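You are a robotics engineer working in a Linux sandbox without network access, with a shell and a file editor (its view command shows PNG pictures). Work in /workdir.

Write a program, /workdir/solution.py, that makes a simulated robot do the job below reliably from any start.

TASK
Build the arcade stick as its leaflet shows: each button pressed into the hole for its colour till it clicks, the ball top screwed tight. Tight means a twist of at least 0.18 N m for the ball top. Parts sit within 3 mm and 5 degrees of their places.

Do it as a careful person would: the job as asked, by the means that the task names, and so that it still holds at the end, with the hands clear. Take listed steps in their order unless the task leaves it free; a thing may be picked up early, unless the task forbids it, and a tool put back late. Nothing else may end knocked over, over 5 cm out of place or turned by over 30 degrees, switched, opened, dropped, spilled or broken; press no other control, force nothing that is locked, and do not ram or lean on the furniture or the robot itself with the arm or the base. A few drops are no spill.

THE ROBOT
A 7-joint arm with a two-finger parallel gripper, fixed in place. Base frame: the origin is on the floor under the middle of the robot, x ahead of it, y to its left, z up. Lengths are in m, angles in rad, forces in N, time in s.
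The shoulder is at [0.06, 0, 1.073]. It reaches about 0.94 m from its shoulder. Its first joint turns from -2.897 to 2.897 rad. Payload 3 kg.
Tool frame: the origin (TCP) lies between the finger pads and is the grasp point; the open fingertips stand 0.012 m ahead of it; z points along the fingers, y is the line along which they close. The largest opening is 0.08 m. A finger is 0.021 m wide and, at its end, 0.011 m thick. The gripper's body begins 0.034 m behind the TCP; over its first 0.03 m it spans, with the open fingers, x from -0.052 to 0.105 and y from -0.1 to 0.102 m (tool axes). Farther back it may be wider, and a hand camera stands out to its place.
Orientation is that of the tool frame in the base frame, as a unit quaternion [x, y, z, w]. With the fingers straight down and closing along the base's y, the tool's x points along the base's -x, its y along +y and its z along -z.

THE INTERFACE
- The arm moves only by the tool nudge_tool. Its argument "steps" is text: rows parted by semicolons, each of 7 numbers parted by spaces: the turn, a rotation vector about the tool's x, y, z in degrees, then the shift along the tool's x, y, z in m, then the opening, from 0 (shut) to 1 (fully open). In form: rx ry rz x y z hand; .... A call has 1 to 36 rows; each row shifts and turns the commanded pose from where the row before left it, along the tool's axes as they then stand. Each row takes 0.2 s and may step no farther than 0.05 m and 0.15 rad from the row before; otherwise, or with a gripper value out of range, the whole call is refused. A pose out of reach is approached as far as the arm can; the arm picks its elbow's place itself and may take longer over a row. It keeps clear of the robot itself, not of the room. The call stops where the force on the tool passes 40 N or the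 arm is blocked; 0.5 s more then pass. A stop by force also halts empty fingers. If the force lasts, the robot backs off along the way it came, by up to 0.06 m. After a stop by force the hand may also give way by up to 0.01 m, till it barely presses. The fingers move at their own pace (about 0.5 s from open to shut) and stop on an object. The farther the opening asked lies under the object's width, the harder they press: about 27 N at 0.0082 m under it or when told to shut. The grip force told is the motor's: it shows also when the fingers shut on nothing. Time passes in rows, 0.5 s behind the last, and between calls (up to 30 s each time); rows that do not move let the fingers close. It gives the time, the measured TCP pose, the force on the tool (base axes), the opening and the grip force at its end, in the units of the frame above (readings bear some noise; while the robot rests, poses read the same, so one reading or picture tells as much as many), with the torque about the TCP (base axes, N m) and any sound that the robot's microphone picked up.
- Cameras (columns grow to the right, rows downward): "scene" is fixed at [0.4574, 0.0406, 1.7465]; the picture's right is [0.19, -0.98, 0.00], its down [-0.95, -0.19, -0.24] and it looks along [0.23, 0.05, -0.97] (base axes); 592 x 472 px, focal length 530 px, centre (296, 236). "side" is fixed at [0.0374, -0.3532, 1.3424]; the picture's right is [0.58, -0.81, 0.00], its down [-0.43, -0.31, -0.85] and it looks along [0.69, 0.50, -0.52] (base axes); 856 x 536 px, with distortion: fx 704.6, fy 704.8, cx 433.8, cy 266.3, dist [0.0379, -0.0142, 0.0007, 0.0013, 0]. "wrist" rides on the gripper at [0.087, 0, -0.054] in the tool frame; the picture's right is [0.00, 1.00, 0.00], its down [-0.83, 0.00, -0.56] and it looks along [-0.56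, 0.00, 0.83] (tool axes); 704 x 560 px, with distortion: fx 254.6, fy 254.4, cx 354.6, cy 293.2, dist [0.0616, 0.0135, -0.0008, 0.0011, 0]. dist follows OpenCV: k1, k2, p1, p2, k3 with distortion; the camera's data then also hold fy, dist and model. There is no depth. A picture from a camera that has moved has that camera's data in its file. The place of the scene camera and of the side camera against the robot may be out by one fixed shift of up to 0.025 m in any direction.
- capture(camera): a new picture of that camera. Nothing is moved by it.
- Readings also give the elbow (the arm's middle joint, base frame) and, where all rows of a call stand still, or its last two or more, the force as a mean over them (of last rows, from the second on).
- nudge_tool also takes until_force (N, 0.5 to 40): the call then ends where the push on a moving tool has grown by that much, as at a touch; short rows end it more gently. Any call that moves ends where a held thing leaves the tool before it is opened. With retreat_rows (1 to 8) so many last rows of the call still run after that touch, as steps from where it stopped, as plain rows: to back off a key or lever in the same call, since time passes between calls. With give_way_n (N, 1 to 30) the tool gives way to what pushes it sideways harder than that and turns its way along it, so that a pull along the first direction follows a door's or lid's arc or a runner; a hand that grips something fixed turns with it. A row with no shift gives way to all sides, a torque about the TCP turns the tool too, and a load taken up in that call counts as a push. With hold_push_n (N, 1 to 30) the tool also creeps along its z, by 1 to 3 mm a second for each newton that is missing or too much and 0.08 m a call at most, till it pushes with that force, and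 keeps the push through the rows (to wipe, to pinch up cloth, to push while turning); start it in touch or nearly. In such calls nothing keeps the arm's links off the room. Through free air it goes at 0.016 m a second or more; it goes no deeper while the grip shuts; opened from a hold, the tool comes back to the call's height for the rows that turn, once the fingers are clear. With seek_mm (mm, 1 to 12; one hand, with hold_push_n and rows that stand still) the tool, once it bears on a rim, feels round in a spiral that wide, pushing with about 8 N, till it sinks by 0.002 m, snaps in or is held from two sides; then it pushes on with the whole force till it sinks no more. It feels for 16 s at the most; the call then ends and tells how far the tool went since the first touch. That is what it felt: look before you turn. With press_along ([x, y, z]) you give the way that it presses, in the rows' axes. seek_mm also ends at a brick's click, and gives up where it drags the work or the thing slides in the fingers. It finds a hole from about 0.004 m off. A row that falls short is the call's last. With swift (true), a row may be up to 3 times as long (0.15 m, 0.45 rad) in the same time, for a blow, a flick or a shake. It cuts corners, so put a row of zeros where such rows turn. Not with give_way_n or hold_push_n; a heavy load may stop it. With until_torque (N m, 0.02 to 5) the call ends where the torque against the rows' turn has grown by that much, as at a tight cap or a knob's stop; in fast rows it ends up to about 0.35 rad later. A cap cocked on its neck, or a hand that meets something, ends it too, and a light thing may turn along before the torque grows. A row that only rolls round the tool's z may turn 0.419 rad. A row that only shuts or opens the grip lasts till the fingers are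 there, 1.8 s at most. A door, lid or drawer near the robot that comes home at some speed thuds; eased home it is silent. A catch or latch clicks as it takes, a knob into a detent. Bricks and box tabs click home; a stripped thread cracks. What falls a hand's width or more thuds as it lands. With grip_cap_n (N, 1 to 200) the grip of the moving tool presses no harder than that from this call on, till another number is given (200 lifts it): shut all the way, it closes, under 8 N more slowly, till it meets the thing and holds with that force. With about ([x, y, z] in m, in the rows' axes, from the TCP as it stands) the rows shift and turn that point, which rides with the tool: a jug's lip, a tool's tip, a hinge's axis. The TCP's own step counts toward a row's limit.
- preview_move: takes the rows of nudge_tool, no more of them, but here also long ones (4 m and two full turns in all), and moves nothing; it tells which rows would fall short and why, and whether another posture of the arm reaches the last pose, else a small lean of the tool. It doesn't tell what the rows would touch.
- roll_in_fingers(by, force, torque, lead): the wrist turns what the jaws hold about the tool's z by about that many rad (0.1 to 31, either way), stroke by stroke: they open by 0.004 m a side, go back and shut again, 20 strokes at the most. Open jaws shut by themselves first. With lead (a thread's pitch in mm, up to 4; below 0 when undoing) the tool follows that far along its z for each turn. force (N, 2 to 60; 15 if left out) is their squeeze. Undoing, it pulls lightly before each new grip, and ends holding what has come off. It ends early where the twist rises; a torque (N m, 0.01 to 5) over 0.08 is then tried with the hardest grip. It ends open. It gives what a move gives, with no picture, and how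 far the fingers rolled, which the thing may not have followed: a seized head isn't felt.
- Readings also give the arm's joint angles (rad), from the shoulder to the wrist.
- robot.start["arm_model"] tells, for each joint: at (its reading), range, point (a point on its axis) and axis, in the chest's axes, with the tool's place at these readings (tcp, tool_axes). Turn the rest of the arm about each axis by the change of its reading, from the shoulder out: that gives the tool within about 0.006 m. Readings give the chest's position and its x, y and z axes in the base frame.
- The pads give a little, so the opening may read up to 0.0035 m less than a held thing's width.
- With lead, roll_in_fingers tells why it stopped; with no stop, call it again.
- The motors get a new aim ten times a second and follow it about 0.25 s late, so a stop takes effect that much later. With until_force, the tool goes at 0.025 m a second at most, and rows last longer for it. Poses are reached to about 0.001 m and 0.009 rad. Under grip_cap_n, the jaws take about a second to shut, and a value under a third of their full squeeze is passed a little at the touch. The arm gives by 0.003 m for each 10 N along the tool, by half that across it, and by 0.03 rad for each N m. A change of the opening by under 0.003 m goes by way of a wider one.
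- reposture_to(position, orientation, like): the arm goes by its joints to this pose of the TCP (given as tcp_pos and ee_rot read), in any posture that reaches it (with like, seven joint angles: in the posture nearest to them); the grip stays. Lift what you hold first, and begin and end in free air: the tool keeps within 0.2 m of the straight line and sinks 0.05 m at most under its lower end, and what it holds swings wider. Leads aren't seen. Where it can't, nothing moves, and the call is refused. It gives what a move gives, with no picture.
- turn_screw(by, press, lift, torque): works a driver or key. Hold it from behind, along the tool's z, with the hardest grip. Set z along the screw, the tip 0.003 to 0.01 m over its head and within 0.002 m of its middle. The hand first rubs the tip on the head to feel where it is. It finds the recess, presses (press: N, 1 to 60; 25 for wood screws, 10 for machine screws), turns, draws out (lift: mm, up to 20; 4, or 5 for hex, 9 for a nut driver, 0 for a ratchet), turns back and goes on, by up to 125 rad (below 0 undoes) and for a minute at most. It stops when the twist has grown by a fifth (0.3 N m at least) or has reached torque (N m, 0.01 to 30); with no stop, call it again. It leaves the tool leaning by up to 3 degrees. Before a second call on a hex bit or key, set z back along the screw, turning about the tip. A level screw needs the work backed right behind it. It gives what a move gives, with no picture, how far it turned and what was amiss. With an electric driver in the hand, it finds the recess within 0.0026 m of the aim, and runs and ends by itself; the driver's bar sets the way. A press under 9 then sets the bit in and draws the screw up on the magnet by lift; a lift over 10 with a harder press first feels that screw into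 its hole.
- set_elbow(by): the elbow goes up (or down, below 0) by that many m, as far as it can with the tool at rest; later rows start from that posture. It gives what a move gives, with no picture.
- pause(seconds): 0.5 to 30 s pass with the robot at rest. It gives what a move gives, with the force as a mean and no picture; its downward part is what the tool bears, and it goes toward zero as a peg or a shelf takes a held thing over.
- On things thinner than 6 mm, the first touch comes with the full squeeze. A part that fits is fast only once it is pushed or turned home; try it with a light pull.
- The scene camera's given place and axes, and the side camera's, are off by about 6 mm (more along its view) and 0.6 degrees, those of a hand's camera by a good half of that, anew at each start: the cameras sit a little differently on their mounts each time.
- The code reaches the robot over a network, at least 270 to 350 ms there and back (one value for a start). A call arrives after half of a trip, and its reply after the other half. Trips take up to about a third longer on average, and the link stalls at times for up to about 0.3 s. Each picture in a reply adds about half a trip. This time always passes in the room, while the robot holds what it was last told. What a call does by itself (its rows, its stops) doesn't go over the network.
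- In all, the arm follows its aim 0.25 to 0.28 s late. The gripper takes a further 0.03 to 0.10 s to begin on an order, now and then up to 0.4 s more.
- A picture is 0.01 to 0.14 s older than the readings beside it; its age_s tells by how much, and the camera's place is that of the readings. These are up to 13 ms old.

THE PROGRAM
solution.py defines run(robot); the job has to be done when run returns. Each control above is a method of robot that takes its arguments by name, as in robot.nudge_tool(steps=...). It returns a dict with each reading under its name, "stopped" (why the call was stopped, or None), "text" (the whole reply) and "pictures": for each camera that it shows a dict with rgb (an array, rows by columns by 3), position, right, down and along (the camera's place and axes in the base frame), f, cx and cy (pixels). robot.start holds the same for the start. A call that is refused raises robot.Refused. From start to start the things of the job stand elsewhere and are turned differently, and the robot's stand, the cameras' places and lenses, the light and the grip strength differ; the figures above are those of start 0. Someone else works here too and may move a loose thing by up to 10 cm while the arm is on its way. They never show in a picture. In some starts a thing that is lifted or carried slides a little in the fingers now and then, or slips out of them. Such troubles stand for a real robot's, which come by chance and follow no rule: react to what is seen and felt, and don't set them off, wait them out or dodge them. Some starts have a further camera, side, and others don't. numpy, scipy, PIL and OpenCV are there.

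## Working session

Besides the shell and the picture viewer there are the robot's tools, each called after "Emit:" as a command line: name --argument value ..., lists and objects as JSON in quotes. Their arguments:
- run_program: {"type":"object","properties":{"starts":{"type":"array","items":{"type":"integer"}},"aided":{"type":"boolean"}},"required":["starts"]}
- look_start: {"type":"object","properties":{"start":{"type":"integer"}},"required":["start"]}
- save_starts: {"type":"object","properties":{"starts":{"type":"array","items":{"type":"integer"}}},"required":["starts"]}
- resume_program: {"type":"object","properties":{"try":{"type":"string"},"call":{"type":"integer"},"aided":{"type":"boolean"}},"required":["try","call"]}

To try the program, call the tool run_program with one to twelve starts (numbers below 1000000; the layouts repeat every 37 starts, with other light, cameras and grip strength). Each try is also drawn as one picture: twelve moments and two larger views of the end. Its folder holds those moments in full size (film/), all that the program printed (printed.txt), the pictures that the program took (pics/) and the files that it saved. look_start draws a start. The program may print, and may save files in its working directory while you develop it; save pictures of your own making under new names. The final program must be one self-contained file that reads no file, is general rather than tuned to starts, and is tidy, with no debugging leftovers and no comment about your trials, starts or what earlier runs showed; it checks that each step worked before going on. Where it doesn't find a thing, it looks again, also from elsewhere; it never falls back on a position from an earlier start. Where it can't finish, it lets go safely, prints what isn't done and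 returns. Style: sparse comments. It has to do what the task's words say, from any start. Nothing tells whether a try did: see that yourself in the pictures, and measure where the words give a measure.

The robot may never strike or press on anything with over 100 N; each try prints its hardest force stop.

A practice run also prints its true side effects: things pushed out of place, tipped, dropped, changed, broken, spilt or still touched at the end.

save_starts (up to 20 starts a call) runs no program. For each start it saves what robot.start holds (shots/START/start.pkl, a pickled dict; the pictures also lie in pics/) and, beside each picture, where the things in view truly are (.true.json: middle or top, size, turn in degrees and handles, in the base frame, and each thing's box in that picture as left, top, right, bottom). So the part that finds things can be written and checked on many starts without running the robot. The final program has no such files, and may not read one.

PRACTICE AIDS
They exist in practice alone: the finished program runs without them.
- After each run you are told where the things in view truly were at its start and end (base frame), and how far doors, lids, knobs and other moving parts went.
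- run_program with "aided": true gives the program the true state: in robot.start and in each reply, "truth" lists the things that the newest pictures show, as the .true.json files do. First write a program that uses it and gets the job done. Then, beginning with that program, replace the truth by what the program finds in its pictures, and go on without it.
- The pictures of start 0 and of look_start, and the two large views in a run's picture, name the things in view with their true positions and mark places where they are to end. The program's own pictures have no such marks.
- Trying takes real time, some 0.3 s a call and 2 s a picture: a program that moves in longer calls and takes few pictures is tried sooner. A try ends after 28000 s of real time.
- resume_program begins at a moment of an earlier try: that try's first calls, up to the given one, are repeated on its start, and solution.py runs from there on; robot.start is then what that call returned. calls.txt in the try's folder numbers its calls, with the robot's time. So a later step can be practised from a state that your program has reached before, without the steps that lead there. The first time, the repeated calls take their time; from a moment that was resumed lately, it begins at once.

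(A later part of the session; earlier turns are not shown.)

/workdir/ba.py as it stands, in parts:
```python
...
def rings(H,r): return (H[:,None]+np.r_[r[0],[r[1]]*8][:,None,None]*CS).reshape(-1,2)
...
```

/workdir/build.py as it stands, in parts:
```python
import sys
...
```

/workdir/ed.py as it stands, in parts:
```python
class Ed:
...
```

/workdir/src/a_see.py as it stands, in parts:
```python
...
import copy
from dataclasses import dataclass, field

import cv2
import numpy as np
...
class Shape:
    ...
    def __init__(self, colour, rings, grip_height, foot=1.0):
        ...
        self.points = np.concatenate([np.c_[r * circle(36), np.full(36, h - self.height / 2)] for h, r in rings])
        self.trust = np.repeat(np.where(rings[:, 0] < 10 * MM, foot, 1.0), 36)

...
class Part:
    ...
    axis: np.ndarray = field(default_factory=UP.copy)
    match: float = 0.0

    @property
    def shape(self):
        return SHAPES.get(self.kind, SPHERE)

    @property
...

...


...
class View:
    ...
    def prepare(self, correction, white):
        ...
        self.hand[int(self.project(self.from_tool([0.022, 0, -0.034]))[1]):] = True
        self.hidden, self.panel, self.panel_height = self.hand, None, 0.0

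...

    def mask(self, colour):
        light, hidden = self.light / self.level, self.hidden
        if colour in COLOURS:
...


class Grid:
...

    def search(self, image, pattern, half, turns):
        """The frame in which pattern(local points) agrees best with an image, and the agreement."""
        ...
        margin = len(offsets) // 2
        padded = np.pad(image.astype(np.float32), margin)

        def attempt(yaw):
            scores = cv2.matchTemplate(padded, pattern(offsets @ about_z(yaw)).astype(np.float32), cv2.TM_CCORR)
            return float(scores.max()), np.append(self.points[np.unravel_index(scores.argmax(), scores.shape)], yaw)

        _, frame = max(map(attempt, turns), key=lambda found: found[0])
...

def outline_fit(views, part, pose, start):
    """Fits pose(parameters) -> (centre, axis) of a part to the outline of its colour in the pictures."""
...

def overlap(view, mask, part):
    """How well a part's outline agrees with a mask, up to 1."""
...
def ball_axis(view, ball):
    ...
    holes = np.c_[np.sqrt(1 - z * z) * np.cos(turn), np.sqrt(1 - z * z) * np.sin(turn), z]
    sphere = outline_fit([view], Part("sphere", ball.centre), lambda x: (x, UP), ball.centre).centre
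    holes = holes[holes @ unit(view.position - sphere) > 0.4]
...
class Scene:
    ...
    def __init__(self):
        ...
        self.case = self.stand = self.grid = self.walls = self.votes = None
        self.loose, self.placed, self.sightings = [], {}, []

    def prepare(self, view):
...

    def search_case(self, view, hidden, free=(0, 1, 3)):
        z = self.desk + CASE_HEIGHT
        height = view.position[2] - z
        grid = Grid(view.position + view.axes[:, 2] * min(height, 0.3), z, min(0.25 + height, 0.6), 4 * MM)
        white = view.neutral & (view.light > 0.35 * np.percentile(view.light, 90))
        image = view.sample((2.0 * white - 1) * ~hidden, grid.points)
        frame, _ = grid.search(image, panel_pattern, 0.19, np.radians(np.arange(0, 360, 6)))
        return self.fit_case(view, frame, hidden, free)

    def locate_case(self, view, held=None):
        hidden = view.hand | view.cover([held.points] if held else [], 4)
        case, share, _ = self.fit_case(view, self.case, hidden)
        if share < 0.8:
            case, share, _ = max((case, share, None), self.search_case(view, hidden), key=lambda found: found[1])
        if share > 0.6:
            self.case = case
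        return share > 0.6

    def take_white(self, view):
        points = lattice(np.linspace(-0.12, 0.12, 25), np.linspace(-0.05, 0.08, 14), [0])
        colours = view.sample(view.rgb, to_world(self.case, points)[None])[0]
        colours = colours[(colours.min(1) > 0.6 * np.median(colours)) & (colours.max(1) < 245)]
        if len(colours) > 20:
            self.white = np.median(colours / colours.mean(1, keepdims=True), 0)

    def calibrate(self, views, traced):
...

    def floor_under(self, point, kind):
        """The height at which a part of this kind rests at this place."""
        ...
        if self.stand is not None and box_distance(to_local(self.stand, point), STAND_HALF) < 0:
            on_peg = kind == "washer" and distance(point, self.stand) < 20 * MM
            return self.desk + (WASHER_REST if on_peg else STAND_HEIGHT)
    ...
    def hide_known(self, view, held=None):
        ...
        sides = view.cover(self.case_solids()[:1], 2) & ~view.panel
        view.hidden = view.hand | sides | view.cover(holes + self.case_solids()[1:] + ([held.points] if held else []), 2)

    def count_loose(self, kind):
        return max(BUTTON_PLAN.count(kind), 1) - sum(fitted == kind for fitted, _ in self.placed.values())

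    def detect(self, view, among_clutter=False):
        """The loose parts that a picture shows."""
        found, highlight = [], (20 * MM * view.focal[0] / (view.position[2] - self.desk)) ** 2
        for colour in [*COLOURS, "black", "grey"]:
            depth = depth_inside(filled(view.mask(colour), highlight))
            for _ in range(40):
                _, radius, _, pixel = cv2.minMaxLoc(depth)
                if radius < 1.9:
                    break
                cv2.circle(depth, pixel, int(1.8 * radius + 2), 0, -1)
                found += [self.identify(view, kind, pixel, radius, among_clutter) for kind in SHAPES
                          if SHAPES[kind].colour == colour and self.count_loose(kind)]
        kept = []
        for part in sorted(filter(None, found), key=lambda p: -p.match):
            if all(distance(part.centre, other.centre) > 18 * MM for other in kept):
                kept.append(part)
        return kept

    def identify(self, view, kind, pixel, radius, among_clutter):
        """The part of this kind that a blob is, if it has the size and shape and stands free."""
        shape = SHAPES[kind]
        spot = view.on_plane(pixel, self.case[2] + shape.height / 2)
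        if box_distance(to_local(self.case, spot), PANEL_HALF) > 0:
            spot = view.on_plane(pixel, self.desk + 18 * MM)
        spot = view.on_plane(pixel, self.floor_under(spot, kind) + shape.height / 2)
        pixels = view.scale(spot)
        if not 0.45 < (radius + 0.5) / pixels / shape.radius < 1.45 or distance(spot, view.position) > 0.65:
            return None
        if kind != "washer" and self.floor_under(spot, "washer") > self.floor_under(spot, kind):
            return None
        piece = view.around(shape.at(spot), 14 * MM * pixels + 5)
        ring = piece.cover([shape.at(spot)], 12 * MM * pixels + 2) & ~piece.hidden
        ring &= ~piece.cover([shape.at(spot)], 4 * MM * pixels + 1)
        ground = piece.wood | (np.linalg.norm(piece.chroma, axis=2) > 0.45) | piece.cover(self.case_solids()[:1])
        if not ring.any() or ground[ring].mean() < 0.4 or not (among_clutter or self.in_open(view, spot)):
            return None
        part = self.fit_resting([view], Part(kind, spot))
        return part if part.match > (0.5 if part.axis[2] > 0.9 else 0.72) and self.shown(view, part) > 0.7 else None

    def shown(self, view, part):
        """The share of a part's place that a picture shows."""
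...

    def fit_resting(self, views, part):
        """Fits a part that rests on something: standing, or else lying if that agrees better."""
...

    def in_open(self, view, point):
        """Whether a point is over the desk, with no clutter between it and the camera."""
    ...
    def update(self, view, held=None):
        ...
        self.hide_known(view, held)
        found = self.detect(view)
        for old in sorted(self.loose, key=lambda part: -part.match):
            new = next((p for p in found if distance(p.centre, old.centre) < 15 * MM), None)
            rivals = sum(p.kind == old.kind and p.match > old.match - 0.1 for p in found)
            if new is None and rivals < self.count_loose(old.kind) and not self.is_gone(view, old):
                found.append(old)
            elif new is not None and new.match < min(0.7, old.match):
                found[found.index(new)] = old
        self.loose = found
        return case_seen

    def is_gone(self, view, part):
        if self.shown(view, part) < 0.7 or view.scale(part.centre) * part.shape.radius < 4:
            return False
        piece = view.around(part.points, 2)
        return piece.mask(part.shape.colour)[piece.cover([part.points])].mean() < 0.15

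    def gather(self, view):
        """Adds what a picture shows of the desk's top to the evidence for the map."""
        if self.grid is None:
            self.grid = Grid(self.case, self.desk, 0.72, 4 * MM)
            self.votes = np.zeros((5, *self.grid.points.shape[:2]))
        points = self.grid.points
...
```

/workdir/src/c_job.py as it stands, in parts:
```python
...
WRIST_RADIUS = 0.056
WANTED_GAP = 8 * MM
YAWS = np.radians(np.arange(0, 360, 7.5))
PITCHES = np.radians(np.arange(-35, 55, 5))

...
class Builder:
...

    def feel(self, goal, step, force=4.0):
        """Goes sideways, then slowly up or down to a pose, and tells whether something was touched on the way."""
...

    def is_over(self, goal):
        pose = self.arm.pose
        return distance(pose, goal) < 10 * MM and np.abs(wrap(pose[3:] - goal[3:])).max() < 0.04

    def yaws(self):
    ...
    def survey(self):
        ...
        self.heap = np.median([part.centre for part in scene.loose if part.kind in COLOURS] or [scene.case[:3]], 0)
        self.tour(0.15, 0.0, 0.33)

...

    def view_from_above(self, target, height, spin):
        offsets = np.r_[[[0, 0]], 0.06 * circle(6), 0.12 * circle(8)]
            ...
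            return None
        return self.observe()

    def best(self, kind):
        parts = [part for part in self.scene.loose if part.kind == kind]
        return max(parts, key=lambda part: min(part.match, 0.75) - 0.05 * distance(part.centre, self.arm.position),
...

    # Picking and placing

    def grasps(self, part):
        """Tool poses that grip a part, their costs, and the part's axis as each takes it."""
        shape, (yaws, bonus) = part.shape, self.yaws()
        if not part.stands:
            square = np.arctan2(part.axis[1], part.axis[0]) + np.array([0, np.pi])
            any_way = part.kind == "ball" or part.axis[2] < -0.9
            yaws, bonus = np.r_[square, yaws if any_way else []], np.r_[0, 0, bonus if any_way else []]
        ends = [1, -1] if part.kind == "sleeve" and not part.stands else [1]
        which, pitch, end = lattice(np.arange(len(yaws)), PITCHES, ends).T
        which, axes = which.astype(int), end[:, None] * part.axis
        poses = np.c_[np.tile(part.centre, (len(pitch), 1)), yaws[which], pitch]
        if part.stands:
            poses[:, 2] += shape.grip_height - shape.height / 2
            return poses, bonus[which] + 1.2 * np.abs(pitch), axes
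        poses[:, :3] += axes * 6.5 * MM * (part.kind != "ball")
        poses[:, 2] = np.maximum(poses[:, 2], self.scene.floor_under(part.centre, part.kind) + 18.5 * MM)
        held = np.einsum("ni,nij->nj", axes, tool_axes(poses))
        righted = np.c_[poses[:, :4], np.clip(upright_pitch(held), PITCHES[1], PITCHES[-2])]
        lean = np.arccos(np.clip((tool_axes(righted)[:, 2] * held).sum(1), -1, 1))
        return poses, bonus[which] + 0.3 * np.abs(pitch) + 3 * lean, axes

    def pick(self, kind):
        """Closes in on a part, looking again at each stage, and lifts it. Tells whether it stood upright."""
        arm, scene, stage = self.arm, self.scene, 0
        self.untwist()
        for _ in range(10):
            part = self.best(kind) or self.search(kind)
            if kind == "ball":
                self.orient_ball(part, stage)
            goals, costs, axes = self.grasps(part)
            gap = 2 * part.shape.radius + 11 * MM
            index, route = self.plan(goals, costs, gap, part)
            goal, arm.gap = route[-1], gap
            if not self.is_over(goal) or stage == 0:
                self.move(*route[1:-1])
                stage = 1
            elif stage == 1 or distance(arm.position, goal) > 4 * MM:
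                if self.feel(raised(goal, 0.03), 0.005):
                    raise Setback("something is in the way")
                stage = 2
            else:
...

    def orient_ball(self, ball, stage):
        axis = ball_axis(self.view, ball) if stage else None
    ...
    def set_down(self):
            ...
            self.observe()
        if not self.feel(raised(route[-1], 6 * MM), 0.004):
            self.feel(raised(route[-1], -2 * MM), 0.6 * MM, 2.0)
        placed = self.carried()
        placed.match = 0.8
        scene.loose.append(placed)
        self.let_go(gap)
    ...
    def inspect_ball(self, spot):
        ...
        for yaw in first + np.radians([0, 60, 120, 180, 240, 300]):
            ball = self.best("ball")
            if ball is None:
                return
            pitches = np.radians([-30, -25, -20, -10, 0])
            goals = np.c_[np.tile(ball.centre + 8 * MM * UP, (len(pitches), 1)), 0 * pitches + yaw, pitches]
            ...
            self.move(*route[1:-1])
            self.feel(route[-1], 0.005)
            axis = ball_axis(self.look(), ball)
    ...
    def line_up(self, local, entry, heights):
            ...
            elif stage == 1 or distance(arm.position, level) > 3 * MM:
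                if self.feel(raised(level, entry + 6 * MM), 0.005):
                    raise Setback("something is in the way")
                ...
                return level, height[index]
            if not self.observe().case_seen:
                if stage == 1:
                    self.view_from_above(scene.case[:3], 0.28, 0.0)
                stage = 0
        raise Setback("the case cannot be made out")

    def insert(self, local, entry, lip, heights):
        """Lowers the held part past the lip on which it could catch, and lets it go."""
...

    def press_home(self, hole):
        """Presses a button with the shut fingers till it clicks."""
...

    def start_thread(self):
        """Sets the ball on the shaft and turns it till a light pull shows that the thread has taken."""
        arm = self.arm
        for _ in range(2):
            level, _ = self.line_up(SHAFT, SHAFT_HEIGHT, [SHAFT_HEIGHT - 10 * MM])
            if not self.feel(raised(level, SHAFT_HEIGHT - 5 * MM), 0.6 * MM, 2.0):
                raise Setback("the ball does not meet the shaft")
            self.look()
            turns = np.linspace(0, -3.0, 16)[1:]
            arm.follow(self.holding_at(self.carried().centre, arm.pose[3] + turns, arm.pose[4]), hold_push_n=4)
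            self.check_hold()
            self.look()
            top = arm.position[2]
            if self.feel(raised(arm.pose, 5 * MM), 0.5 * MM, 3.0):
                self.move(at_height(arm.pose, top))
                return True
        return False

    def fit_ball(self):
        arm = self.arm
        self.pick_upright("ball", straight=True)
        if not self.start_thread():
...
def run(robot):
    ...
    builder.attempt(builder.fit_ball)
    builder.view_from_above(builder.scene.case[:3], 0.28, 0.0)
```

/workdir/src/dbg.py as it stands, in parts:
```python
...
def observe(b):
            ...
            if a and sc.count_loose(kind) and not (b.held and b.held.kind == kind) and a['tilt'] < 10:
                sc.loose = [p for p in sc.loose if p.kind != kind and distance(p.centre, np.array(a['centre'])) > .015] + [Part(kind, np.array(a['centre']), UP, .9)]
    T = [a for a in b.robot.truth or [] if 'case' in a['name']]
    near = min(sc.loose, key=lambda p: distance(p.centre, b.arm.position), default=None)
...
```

```bash
cd /workdir && python - <<'E'
from ed import Ed
e=Ed('a_see')
e.rep("""    match: float = 0.0

""","""    match: float = 0.0
    blur: float = 4 * MM  # how far out its place may be
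    sight: np.ndarray = None  # the way to the camera that first saw it here
    confirmed: bool = False  # seen at the same place from two sides

""")
e.between("    def search_case(self","    def take_white",'''    def search_case(self, view, hidden, free=(0, 1, 3)):
        z = self.desk + CASE_HEIGHT
        height = view.position[2] - z
        grid = Grid(view.position + view.axes[:, 2] * min(height, 0.3), z, min(0.25 + height, 0.6), 4 * MM)
        frame, _ = grid.search(view.whites(grid, hidden), panel_pattern, 0.19, np.radians(np.arange(0, 360, 6)))
        return self.fit_case(view, frame, hidden, free)

    def locate_case(self, view, held=None):
        """Follows the case, which may have been moved. Tells whether it could be measured."""
        hidden = view.hand | view.cover([held.points] if held else [], 4)
        case, share, _ = self.fit_case(view, self.case, hidden)
        self.case_in_doubt = False
        if share < 0.8:
            grid = Grid(self.case, self.case[2], 0.3, 4 * MM)
            image = view.whites(grid, hidden)
            frame, score = grid.search(image, panel_pattern, 0.19, self.case[3:], 0.12)
            gain = score - (image * panel_pattern(to_local(self.case, grid.points))).sum()
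            fits = [(case, share), self.fit_case(view, frame, hidden)[:2], self.search_case(view, hidden)[:2]]
            case, share = max(fits, key=lambda fit: fit[1])
            self.case_in_doubt, self.gain = share <= 0.6 and gain > 0.12, gain
        if share > 0.6:
            self.case = case
        return share > 0.6

''')
e.rep("""    def mask(self, colour):
""","""    def whites(self, grid, hidden):
        \"\"\"A level raster with 1 where the picture is white, -1 where it is not and 0 where it shows nothing.\"\"\"
        white = self.neutral & (self.light > 0.35 * np.percentile(self.light, 90))
        return self.sample((2.0 * white - 1) * ~hidden, grid.points)

    def mask(self, colour):
""")
e.rep("def search(self, image, pattern, half, turns):","def search(self, image, pattern, half, turns, reach=np.inf):")
e.rep("""        padded = np.pad(image.astype(np.float32), margin)
""","""        padded = np.pad(image.astype(np.float32), margin)
        too_far = np.linalg.norm(self.points - self.points.mean((0, 1)), axis=-1) > reach
""")
e.rep("""cv2.TM_CCORR)
""","""cv2.TM_CCORR)
            scores[too_far] = -1
""")
e.rep("        self.loose, self.placed, self.sightings = [], {}, []\n","        self.loose, self.placed, self.sightings, self.case_in_doubt = [], {}, [], False\n")
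e.rep("distance(point, self.stand) < 20 * MM","distance(point, self.stand) < 28 * MM")
e.between("    def detect(self","    def shown(self",'''    def detect(self, view, among_clutter=False):
        """The loose parts that a picture shows."""
        found, highlight = [], (20 * MM * view.focal[0] / (view.position[2] - self.desk)) ** 2
        for colour in [*COLOURS, "black", "grey"]:
            kinds = [kind for kind in SHAPES if SHAPES[kind].colour == colour and self.count_loose(kind)]
            depth = depth_inside(filled(view.mask(colour), highlight))
            for _ in range(40 if kinds else 0):
                _, radius, _, pixel = cv2.minMaxLoc(depth)
                if radius < 1.9:
                    break
                cv2.circle(depth, pixel, int(1.8 * radius + 2), 0, -1)
                found += [self.identify(view, kind, pixel, radius, among_clutter) for kind in kinds]
        kept = []
        for part in sorted(filter(None, found), key=lambda p: -p.match):
            if all(distance(part.centre, other.centre) > 18 * MM for other in kept):
                kept.append(part)
        return kept

    def identify(self, view, kind, pixel, radius, among_clutter):
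        """The part of this kind that a blob is, if it has the size and shape and stands free."""
        shape = SHAPES[kind]
        spot = view.on_plane(pixel, self.case[2] + shape.height / 2)
        if box_distance(to_local(self.case, spot), PANEL_HALF) > 0:
            spot = view.on_plane(pixel, self.desk + 18 * MM)
        spot = view.on_plane(pixel, self.floor_under(spot, kind) + shape.height / 2)
        pixels, sight = view.scale(spot), unit(view.position - spot)
        if not 0.45 < (radius + 0.5) / pixels / shape.radius < 1.45 or sight[2] < 0.5:
            return None
        if kind != "washer" and self.floor_under(spot, "washer") > self.floor_under(spot, kind):
            return None
        piece = view.around(shape.at(spot), 14 * MM * pixels + 5)
        ring = piece.cover([shape.at(spot)], 12 * MM * pixels + 2) & ~piece.hidden
        ring &= ~piece.cover([shape.at(spot)], 4 * MM * pixels + 1)
        ground = piece.wood | (np.linalg.norm(piece.chroma, axis=2) > 0.45) | piece.panel
        if not ring.any() or ground[ring].mean() < 0.4 or not (among_clutter or self.in_open(view, spot)):
            return None
        part = self.fit_resting(view, Part(kind, spot))
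        if part.match < (0.6 if among_clutter else 0.7) or self.shown(view, part) < 0.7:
            return None
        if shape.colour not in COLOURS and not looks_dark(piece, part, ring):
            return None
        part.sight, part.blur = sight, 10 * MM * (1.05 - part.match) + 1 / pixels / sight[2]
        return part

''')
e.between("    def fit_resting(self","    def in_open",'''    def fit_resting(self, view, part):
        """Fits a part that rests on something: standing, or lying if that agrees clearly better."""
        shape, floor = part.shape, self.floor_under(part.centre, part.kind)
        upright = outline_fit(view, part, lambda x: (np.append(x, floor + shape.height / 2), UP), part.centre[:2])
        lay = [old.axis for old in self.loose if abs(old.axis[2]) < 0.5 and distance(old.centre, part.centre) < 0.02]
        if part.kind in ("ball", "washer") or not (lay or 0.35 < upright.match < 0.85):
            return upright

        def lying(x):
            axis = unit(about_z(x[2] * 50)[:, 0] + shape.lean * UP)
            return np.append(x[:2], floor - shape.at(0, axis)[:, 2].min()), axis

        turns = np.radians(np.arange(0, 180 if part.kind == "sleeve" else 360, 60)) / 50
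        fallen = max((outline_fit(view, part, lying, np.append(upright.centre[:2], turn)) for turn in turns),
                     key=lambda fit: fit.match)
        end_on = (fallen.axis[:2] @ unit((view.position - part.centre)[:2])) ** 2
        doubt = 0.06 + 0.1 * end_on - 0.14 * bool(lay)
        return fallen if fallen.match > upright.match + doubt else upright

''')
e.between("        found = self.detect(view)\n","    def is_gone",'''        found = self.detect(view)
        for old in self.loose:
            new = next((part for part in found if distance(part.centre, old.centre) < 18 * MM), None)
            if new is not None:
                found[found.index(new)] = self.merge(view, old, new)
            elif self.count_loose(old.kind) and not self.is_gone(view, old):
                found.append(old)
        self.loose = found
        return case_seen

    def merge(self, view, old, new):
        """What to believe of two sightings at nearly one place."""
        old.blur += 0.1 * MM
        if old.kind == new.kind and old.stands == new.stands and distance(old.centre, new.centre) < old.blur + new.blur:
            confirmed, sharper = old.confirmed or old.sight @ new.sight < 0.975, min(old, new, key=lambda part: part.blur)
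            sharper.sight, sharper.confirmed = old.sight, confirmed
            return sharper
        piece = view.around(old.points, 10 * MM * view.scale(old.centre))
        still_fits = overlap(piece, piece.mask(old.shape.colour), old) > new.match - 0.2
        return old if old.confirmed and old.blur < new.blur and still_fits else new

''')
e.between("def outline_fit(","def overlap(",'''def outline_fit(view, part, pose, start):
    """Fits pose(parameters) -> (centre, axis) of a part to the outline of its colour in a picture."""
    shape, directions, x = part.shape, circle(32), np.append(start, 0.0)
    piece = view.around(part.points, 16 * MM * view.scale(part.centre) + 8)
    mask, trust = piece.mask(shape.colour), np.maximum(shape.trust, pose(start)[1][2] < 0.95)
    for slack in (7 * MM, 4 * MM, 2.5 * MM):
        points = shape.at(*pose(x[:-1]))
        blob = mask & piece.cover([points], max(2, slack * piece.scale(part.centre)))
        blob = large_patches(opened(blob, 1), 0.1 * blob.sum())
        if blob.sum() < 10:
            return Part(part.kind, part.centre, part.axis)
        pixels, seen = piece.project(points), (np.argwhere(blob)[:, ::-1] @ directions.T).max(0) + 0.3
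        outermost = (pixels @ directions.T).argmax(0)
        beyond = np.round(pixels[outermost] + 3 * directions).T[::-1]
        weight = trust[outermost] * (1 - map_coordinates(piece.hidden.astype(np.uint8), beyond, order=0, cval=1))

        def errors(x):
            extent = (piece.project(shape.at(*pose(x[:-1]))) @ directions.T).max(0)
            return np.append((extent + x[-1] / MM - seen) * weight, [x[-1] / MM] * 2)

        x = solve(errors, x, 1.0, 4)
    fitted = Part(part.kind, *pose(x[:-1]))
    fitted.match = overlap(piece, mask, fitted)
    return fitted


def looks_dark(view, part, surroundings):
    """Tells a dark part from a shadow, and the washer from the others by its hole."""
    inside = view.cover([part.points]) & ~view.hidden & view.mask(part.shape.colour)
    if not inside.any():
        return False
    light, around = np.percentile(view.light[inside], 30), np.median(view.light[surroundings])
    middle = view.sample(view.mask("grey"), part.centre + np.array([[[0, 0, part.shape.height / 2 - 2 * MM]]]))[0, 0]
    if part.kind == "washer":
        return light < 0.8 * around and middle < 0.5 + 0.6 * (view.panel_height < part.centre[2])
    return light < 0.55 * around and (part.kind == "sleeve" or not part.stands or middle > 0.5)


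''')
e.rep("outline_fit([view], Part(\"sphere\"","outline_fit(view, Part(\"sphere\"")
e.rep("""        self.trust = np.repeat""","""        self.lean = (self.radius - rings[0, 1]) / self.height * 1.4  # of its axis, when it lies
        self.trust = np.repeat""")
e.rep("self.hidden, self.panel, self.panel_height = self.hand, None, 0.0","self.hidden, self.panel, self.panel_height = self.hand, self.hand, 0.0")
e.save()
E
cat > d12.py <<'E'
from d11 import *
rng=np.random.default_rng(0); G=[]; R=[]
for r in '95,109,101,46,51,80'.split(','):
    for i,c in enumerate(load(r)):
        if c['who'][0]!='pick' or c['held'] or c['p'][2]<.79: continue
        sc,v=view(c); true=sc.case.copy()
        T=[a for a in c['truth'] if 'case' in a['name']]
        if T: true[:2]=T[0]['centre'][:2]
        sc.case=true.copy(); sc.gain=0; seen=sc.locate_case(v)
        if not seen: G.append((sc.gain,r,i))
        near=box_distance(to_local(true,c['p']),CASE_HALF)
        if near<.11:
            for k in range(2):
                a=rng.uniform(0,7); sc.case=true+np.r_[np.cos(a),np.sin(a),0,0]*rng.uniform(.03,.1); sc.gain=0
                seen=sc.locate_case(v); R.append((r,i,round(near,2),'hover' if c['p'][2]>.85 else 'low','ok' if seen and distance(sc.case,true)<.004 else 'WRONG%d'%(distance(sc.case,true)*1000) if seen else 'doubt' if sc.case_in_doubt else 'MISS%.2f'%sc.gain))
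print('false gains',len(G),[(round(g,2),r,i) for g,r,i in sorted(G)[::-1][:14]])
import collections
print(collections.Counter((x[3],x[4][:4]) for x in R)); print([x for x in R if x[4][0] in 'WM'])
E
time python d12.py
```

```text
false gains 59 [(np.float64(0.11), '101', 27), (np.float64(0.09), '46', 54), (np.float64(0.06), '51', 52), (np.float64(0.06), '51', 93), (np.float64(0.06), '101', 30), (np.float64(0.05), '109', 23), (np.float64(0.05), '51', 87), (np.float64(0.05), '51', 43), (np.float64(0.05), '46', 34), (np.float64(0.05), '46', 48), (np.float64(0.05), '109', 26), (np.float64(0.05), '80', 22), (np.float64(0.04), '51', 33), (np.float64(0.04), '46', 49)]
Counter({('hover', 'ok'): 27, ('low', 'MISS'): 17, ('low', 'doub'): 14, ('hover', 'doub'): 8, ('low', 'ok'): 5, ('hover', 'MISS'): 3})
[('95', 18, np.float64(0.1), 'low', 'MISS0.04'), ('95', 18, np.float64(0.1), 'low', 'MISS0.06'), ('95', 22, np.float64(0.08), 'low', 'MISS0.09'), ('95', 22, np.float64(0.08), 'low', 'MISS0.12'), ('101', 26, np.float64(0.09), 'hover', 'MISS0.11'), ('101', 27, np.float64(0.09), 'low', 'MISS0.09'), ('101', 27, np.float64(0.09), 'low', 'MISS0.11'), ('46', 44, np.float64(0.08), 'low', 'MISS0.06'), ('46', 44, np.float64(0.08), 'low', 'MISS0.07'), ('46', 54, np.float64(0.1), 'low', 'MISS0.09'), ('51', 28, np.float64(0.07), 'low', 'MISS0.12'), ('51', 33, np.float64(0.1), 'low', 'MISS0.06'), ('51', 33, np.float64(0.1), 'low', 'MISS0.05'), ('51', 43, np.float64(0.11), 'low', 'MISS0.04'), ('51', 43, np.float64(0.11), 'low', 'MISS0.06'), ('51', 77, np.float64(0.09), 'low', 'MISS0.05'), ('80', 27, np.float64(0.1), 'hover', 'MISS0.09'), ('80', 27, np.float64(0.1), 'hover', 'MISS0.09'), ('80', 28, np.float64(0.1), 'low', 'MISS0.02'), ('80', 28, np.float64(0.1), 'low', 'MISS0.06')]
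real	2m23.913s
user	2m19.382s
sys	0m2.458s
```

```bash
cd /workdir && python - <<'E'
from ed import Ed
e=Ed('a_see')
e.rep("self.case_in_doubt, self.gain = share <= 0.6 and gain > 0.12, gain","self.case_in_doubt = share <= 0.6 and gain > 0.08")
e.rep("""        view.hidden = view.hand | sides | view.cover(holes + self.case_solids()[1:] + ([held.points] if held else []), 2)
""","""        view.hidden = view.hand | sides | view.cover(holes + self.case_solids()[1:] + ([held.points] if held else []), 2)

    def shows_in_place(self, view, kind, local):
        \"\"\"Whether a picture shows a part of this kind at a place of the case.\"\"\"
        points = to_world(self.case, SHAPES[kind].at(local))
        piece = view.around(points, 12 * MM * view.scale(points[0]))
        piece.hidden = piece.hand | piece.cover(self.fitted_solids(self.case), 1)
        inside = piece.cover([points[points[:, 2] > self.case[2] - MM]]) & ~piece.hidden
        around = piece.cover([points], 9 * MM * view.scale(points[0])) & piece.panel & ~piece.hidden
        shown = piece.mask(SHAPES[kind].colour) & (piece.light < 0.6 * np.percentile(piece.light[around], 70)
                                                   if SHAPES[kind].colour not in COLOURS and around.any() else True)
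        return shown[inside].sum() / max(inside.sum(), 1)
""")
e.save()

e=Ed('c_job')
e.rep("WANTED_GAP = 8 * MM\n","WANTED_GAP = 8 * MM\nSLOW = 2 * MM  # a row's step where something might be touched\n")
e.rep("    def feel(self, goal, step, force=4.0):","    def feel(self, goal, step=SLOW, force=4.0):")
e.between("        self.tour(0.15, 0.0, 0.33)","    def view_from_above",'''        for _ in self.tour(0.15, 0.0, 0.33, over_case=False):
            pass

    def tour(self, spread, spin, extent, over_case=True):
        """Looks over the desk round the parts, and yields after each picture."""
        scene = self.scene
        points = scene.grid.points[::4, ::4].reshape(-1, 3)
        reach, away = (np.linalg.norm(points[:, :2] - place[:2], axis=1) for place in (self.arm.shoulder, self.heap))
        covered = np.min([scene.grid.read(image, points) for image in (scene.to_mat, scene.to_sheet, -scene.off_desk)], 0)
        beside_case = box_distance(to_local(scene.case, points), CASE_HALF) > 0
        unseen = points[(covered > 0.015) & (reach < 0.9) & (away < extent) & (beside_case | over_case)]
        while len(unseen):
            near = np.linalg.norm(unseen[:, None] - unseen, axis=2) < spread
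            best = np.argmax(near.sum(1) / (0.2 + np.linalg.norm(unseen - self.heap, axis=1)))
            target, unseen = unseen[near[best]].mean(0), unseen[~near[best]]
            view = near[best].sum() > 15 and self.view_from_above(target, spread + 0.07, spin)
            if view:
                scene.gather(view)
                scene.map_desk(self.arm.shoulder)
                yield view

    def find(self, kind):
        """The loose parts of a kind that have been seen from two sides, the nearest first."""
        tours = chain(self.tour(0.13, 0.0, 0.45), self.tour(0.12, np.pi, 0.45), self.tour(0.15, np.pi / 2, 0.8))
        tried = []
        while True:
            parts = sorted((part for part in self.scene.loose if part.kind == kind),
                           key=lambda part: distance(part.centre, self.arm.position))
            if any(part.confirmed for part in parts):
                return [part for part in parts if part.confirmed]
            for part in parts:
                tries = sum(distance(part.centre, place) < 0.06 for place in tried)
                if tries < 3:
                    tried.append(part.centre)
                    self.view_from_above(part.centre, 0.2, (0, np.pi / 2, np.pi)[tries])
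                    break
            else:
                if next(tours, None) is None:
                    raise Failed(f"no {kind} part can be found")

''')
e.between("    def best(self, kind):","    # Picking and placing",'''    def look_at_case(self):
        for height in (0.24, 0.36):
            view = self.view_from_above(self.scene.case[:3], height, 0.0)
            if view and view.case_seen:
                return view
        return None

''')
e.between("    def grasps(self, part):","    def orient_ball",'''    def grasps(self, part):
        """Tool poses that grip a part, their costs, and the part's axis as each takes it."""
        shape, (yaws, bonus) = part.shape, self.yaws()
        if not part.stands:
            square = np.arctan2(part.axis[1], part.axis[0]) + np.array([0, np.pi])
            any_way = part.kind == "ball" or part.axis[2] < -0.9
            yaws, bonus = np.r_[square, yaws if any_way else []], np.r_[0, 0, bonus if any_way else []]
        ends = [1, -1] if part.kind == "sleeve" and not part.stands else [1]
        which, pitch, end = lattice(np.arange(len(yaws)), PITCHES, ends).T
        which, axes = which.astype(int), end[:, None] * part.axis
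        poses = np.c_[np.tile(part.centre, (len(pitch), 1)), yaws[which], pitch]
        costs = bonus[which] - 0.3 * self.is_over(poses)
        if part.stands:
            poses[:, 2] += shape.grip_height - shape.height / 2
        else:
            poses[:, :3] += axes * 6.5 * MM * (part.kind != "ball")
        fingertips = (12 * np.cos(pitch) + 10.5 * np.abs(np.sin(pitch))) * MM
        poses[:, 2] = np.maximum(poses[:, 2], self.scene.floor_under(part.centre) + fingertips + 2.5 * MM)
        if part.stands:
            return poses, costs + 1.2 * np.abs(pitch), axes
        held = np.einsum("ni,nij->nj", axes, tool_axes(poses))
        righted = np.c_[poses[:, :4], np.clip(upright_pitch(held), PITCHES[1], PITCHES[-2])]
        lean = np.arccos(np.clip((tool_axes(righted)[:, 2] * held).sum(1), -1, 1))
        return poses, costs + 0.3 * np.abs(pitch) + 3 * lean, axes

    def plan_grasp(self, parts):
        """The first of the parts that can be got at, its axis as it is taken, the opening and the route."""
        for slack, part in product((11 * MM, 7 * MM), parts):
            goals, costs, axes = self.grasps(part)
            gap = 2 * part.shape.radius + slack
            try:
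                index, route = self.plan(goals, costs, gap, part)
            except Setback:
                continue
            return part, axes[index], gap, route
        raise Setback("the part is out of reach")

    def close_in(self, kind):
        """Brings the open fingers round a part, looking again at each stage."""
        arm, scene, stage, case_checked = self.arm, self.scene, 0, False
        for _ in range(12):
            parts = self.find(kind)
            if kind == "ball":
                self.orient_ball(parts[0], stage)
            part, axis, arm.gap, route = self.plan_grasp(parts)
            goal = route[-1]
            if scene.case_in_doubt and stage and not case_checked:
                stage, case_checked = 0, self.look_at_case()
                continue
            if not self.is_over(goal) or stage == 0:
                self.move(*route[1:-1])
                stage = 1
            elif stage == 1 or distance(arm.position, goal) > 4 * MM:
                if self.feel(raised(goal, 0.03)):
                    raise Setback("something is in the way")
                stage = 2
            elif self.feel(goal, 1.5 * MM):
                raise Setback("the fingers met something")
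            else:
                return part, axis
            self.view = self.observe()
        raise Setback("the part does not stay in place")

    def pick(self, kind):
        """Lifts a part, and tells whether it stood upright."""
        arm, scene = self.arm, self.scene
        self.untwist()
        part, axis = self.close_in(kind)
        if part.centre[2] < scene.floor_under(part.centre) + 3 * MM:
            self.feel(raised(arm.pose, -5 * MM), 0.4 * MM, 2.0)
        gap, part.blur = arm.gap, 4 * MM
        arm.grip(0.0)
        if abs(arm.width - 2 * part.shape.radius + 1.2 * MM) > 2.2 * MM:
            arm.grip(gap)
            raise Setback("the fingers missed the part")
        scene.loose.remove(part)
        self.look()
        self.held = Part(kind, (part.centre - arm.position) @ arm.axes * [1, 0, 1], axis @ arm.axes)
        self.held_width = arm.width
        self.move(at_height(arm.pose, scene.desk + CRUISE))
        return part.stands

''')
e.rep("""    def is_over(self, goal):
        pose = self.arm.pose
        return distance(pose, goal) < 10 * MM and np.abs(wrap(pose[3:] - goal[3:])).max() < 0.04
""","""    def is_over(self, goals):
        change = goals - self.arm.pose
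        return (np.linalg.norm(change[..., :2], axis=-1) < 10 * MM) & (np.abs(wrap(change[..., 3:])).max(-1) < 0.04)
""")
e.rep("""        if not self.feel(raised(route[-1], 6 * MM), 0.004):""","""        if not self.feel(raised(route[-1], 6 * MM)):""")
e.rep("""        placed.match = 0.8
""","""        placed.confirmed, placed.sight = True, UP
""")
e.rep("""            ball = self.best("ball")
            if ball is None:
                return
""","""            ball = self.find("ball")[0]
""")
e.rep("self.feel(route[-1], 0.005)","self.feel(route[-1])")
e.rep("if self.feel(raised(level, entry + 6 * MM), 0.005):","if self.feel(raised(level, entry + 9 * MM)):")
e.rep("""                    self.view_from_above(scene.case[:3], 0.28, 0.0)
""","""                    self.look_at_case()
""")
e.between("    def insert(self","    def press_home",'''    def seek(self):
        """Feels for the way in with the held part, and pushes it lightly down."""
        self.arm.nudge([[0] * 6] * 2, hold_push_n=3, seek_mm=5, press_along=(-UP @ self.arm.axes).tolist())
        self.check_hold()

    def insert(self, local, entry, lip, heights):
        """Lowers the held part past the lip on which it could catch, and lets it go."""
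        arm = self.arm
        for _ in range(3):
            level, lowest = self.line_up(local, entry, heights)
            if self.feel(raised(level, lowest), MM, 2.5):
                self.seek()
            if arm.position[2] - level[2] < max(lip - 3 * MM, lowest + 1.5 * MM):
                self.let_go(self.held_width + 6 * MM)
                self.move(raised(arm.pose, 0.02), step=0.01)
                return
            self.move(raised(level, entry + 9 * MM), step=0.005)
        raise Setback("the part does not go in")

''')
e.between("    def start_thread(self","    def fit_ball",'''    def start_thread(self):
        """Sets the ball on the shaft and turns it till a light pull shows that the thread has taken."""
        arm = self.arm
        for _ in range(2):
            level, _ = self.line_up(SHAFT, SHAFT_HEIGHT, [SHAFT_HEIGHT - 10 * MM])
            if not self.feel(raised(level, SHAFT_HEIGHT - 9 * MM), 0.6 * MM, 2.0):
                raise Setback("the ball does not meet the shaft")
            self.seek()
            self.look()
            if arm.position[2] - level[2] < SHAFT_HEIGHT - 2.5 * MM:
                turns = np.linspace(0, -3.0, 16)[1:]
                arm.follow(self.holding_at(self.carried().centre, arm.pose[3] + turns, arm.pose[4]), hold_push_n=4)
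                self.check_hold()
                top = arm.position[2]
                if self.feel(raised(arm.pose, 5 * MM), 0.5 * MM, 3.0):
                    self.move(at_height(arm.pose, top))
                    return True
            self.move(raised(arm.pose, 0.015), step=0.005)
        return False

''')
e.rep("""        self.observe()
        if self.held:
            self.set_down()
""","""        if not self.observe().case_seen:
            self.look_at_case()
        if self.held:
            self.set_down()
""")
e.rep("builder.view_from_above(builder.scene.case[:3], 0.28, 0.0)","builder.look_at_case()")
e.save()
e=Ed('a_see')
e.rep("from dataclasses import dataclass, field\n","from dataclasses import dataclass, field\nfrom itertools import chain, product\n")
e.rep("    def floor_under(self, point, kind):","    def floor_under(self, point, kind=None):")
e.rep("""self.floor_under(spot, "washer") > self.floor_under(spot, kind)""","""self.floor_under(spot, "washer") > self.floor_under(spot)""")
e.save()
s=open('src/dbg.py').read()
s=s.replace("[Part(kind, np.array(a['centre']), UP, .9)]","[Part(kind, np.array(a['centre']), UP, .9, .001, UP, True)]")
s=s.replace("+('L' if p.axis[2] < .9 else '')","+('L' if p.axis[2] < .9 else '')+('' if p.confirmed else '?')")
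s=s.replace("say('    case', v.case_seen,","say('    case', 'DOUBT' if sc.case_in_doubt else v.case_seen,")
open('src/dbg.py','w').write(s)
E
cp solution.py v/seek_exp.py; python build.py dbg
```

```text
built ['a_see', 'b_arm', 'c_job', 'dbg'] 1589 lines
```

```bash
cd /workdir; ls; wc -l src/*.py solution.py
```

```text
__pycache__
ba.py
build.py
cal.pkl
d1.py
d10.py
d11.py
d12.py
d2.py
d3.py
d4.py
d5.py
d6.py
d7.py
d8.py
d9.py
ed.py
ev.py
lg.py
m1.py
m2.py
m3.py
m4.py
m5.py
m6.py
m7.py
m8.py
mont.py
ortho.py
pics
rp.py
runs
shots
show.py
solution.py
src
start0
t1.py
t2.py
t3.py
t4.py
t5.py
tr.py
v
xlib.py
   790 src/a_see.py
   146 src/b_arm.py
   574 src/c_job.py
    79 src/dbg.py
    14 src/exp.py
     1 src/oracle.py
  1589 solution.py
  3193 total
```

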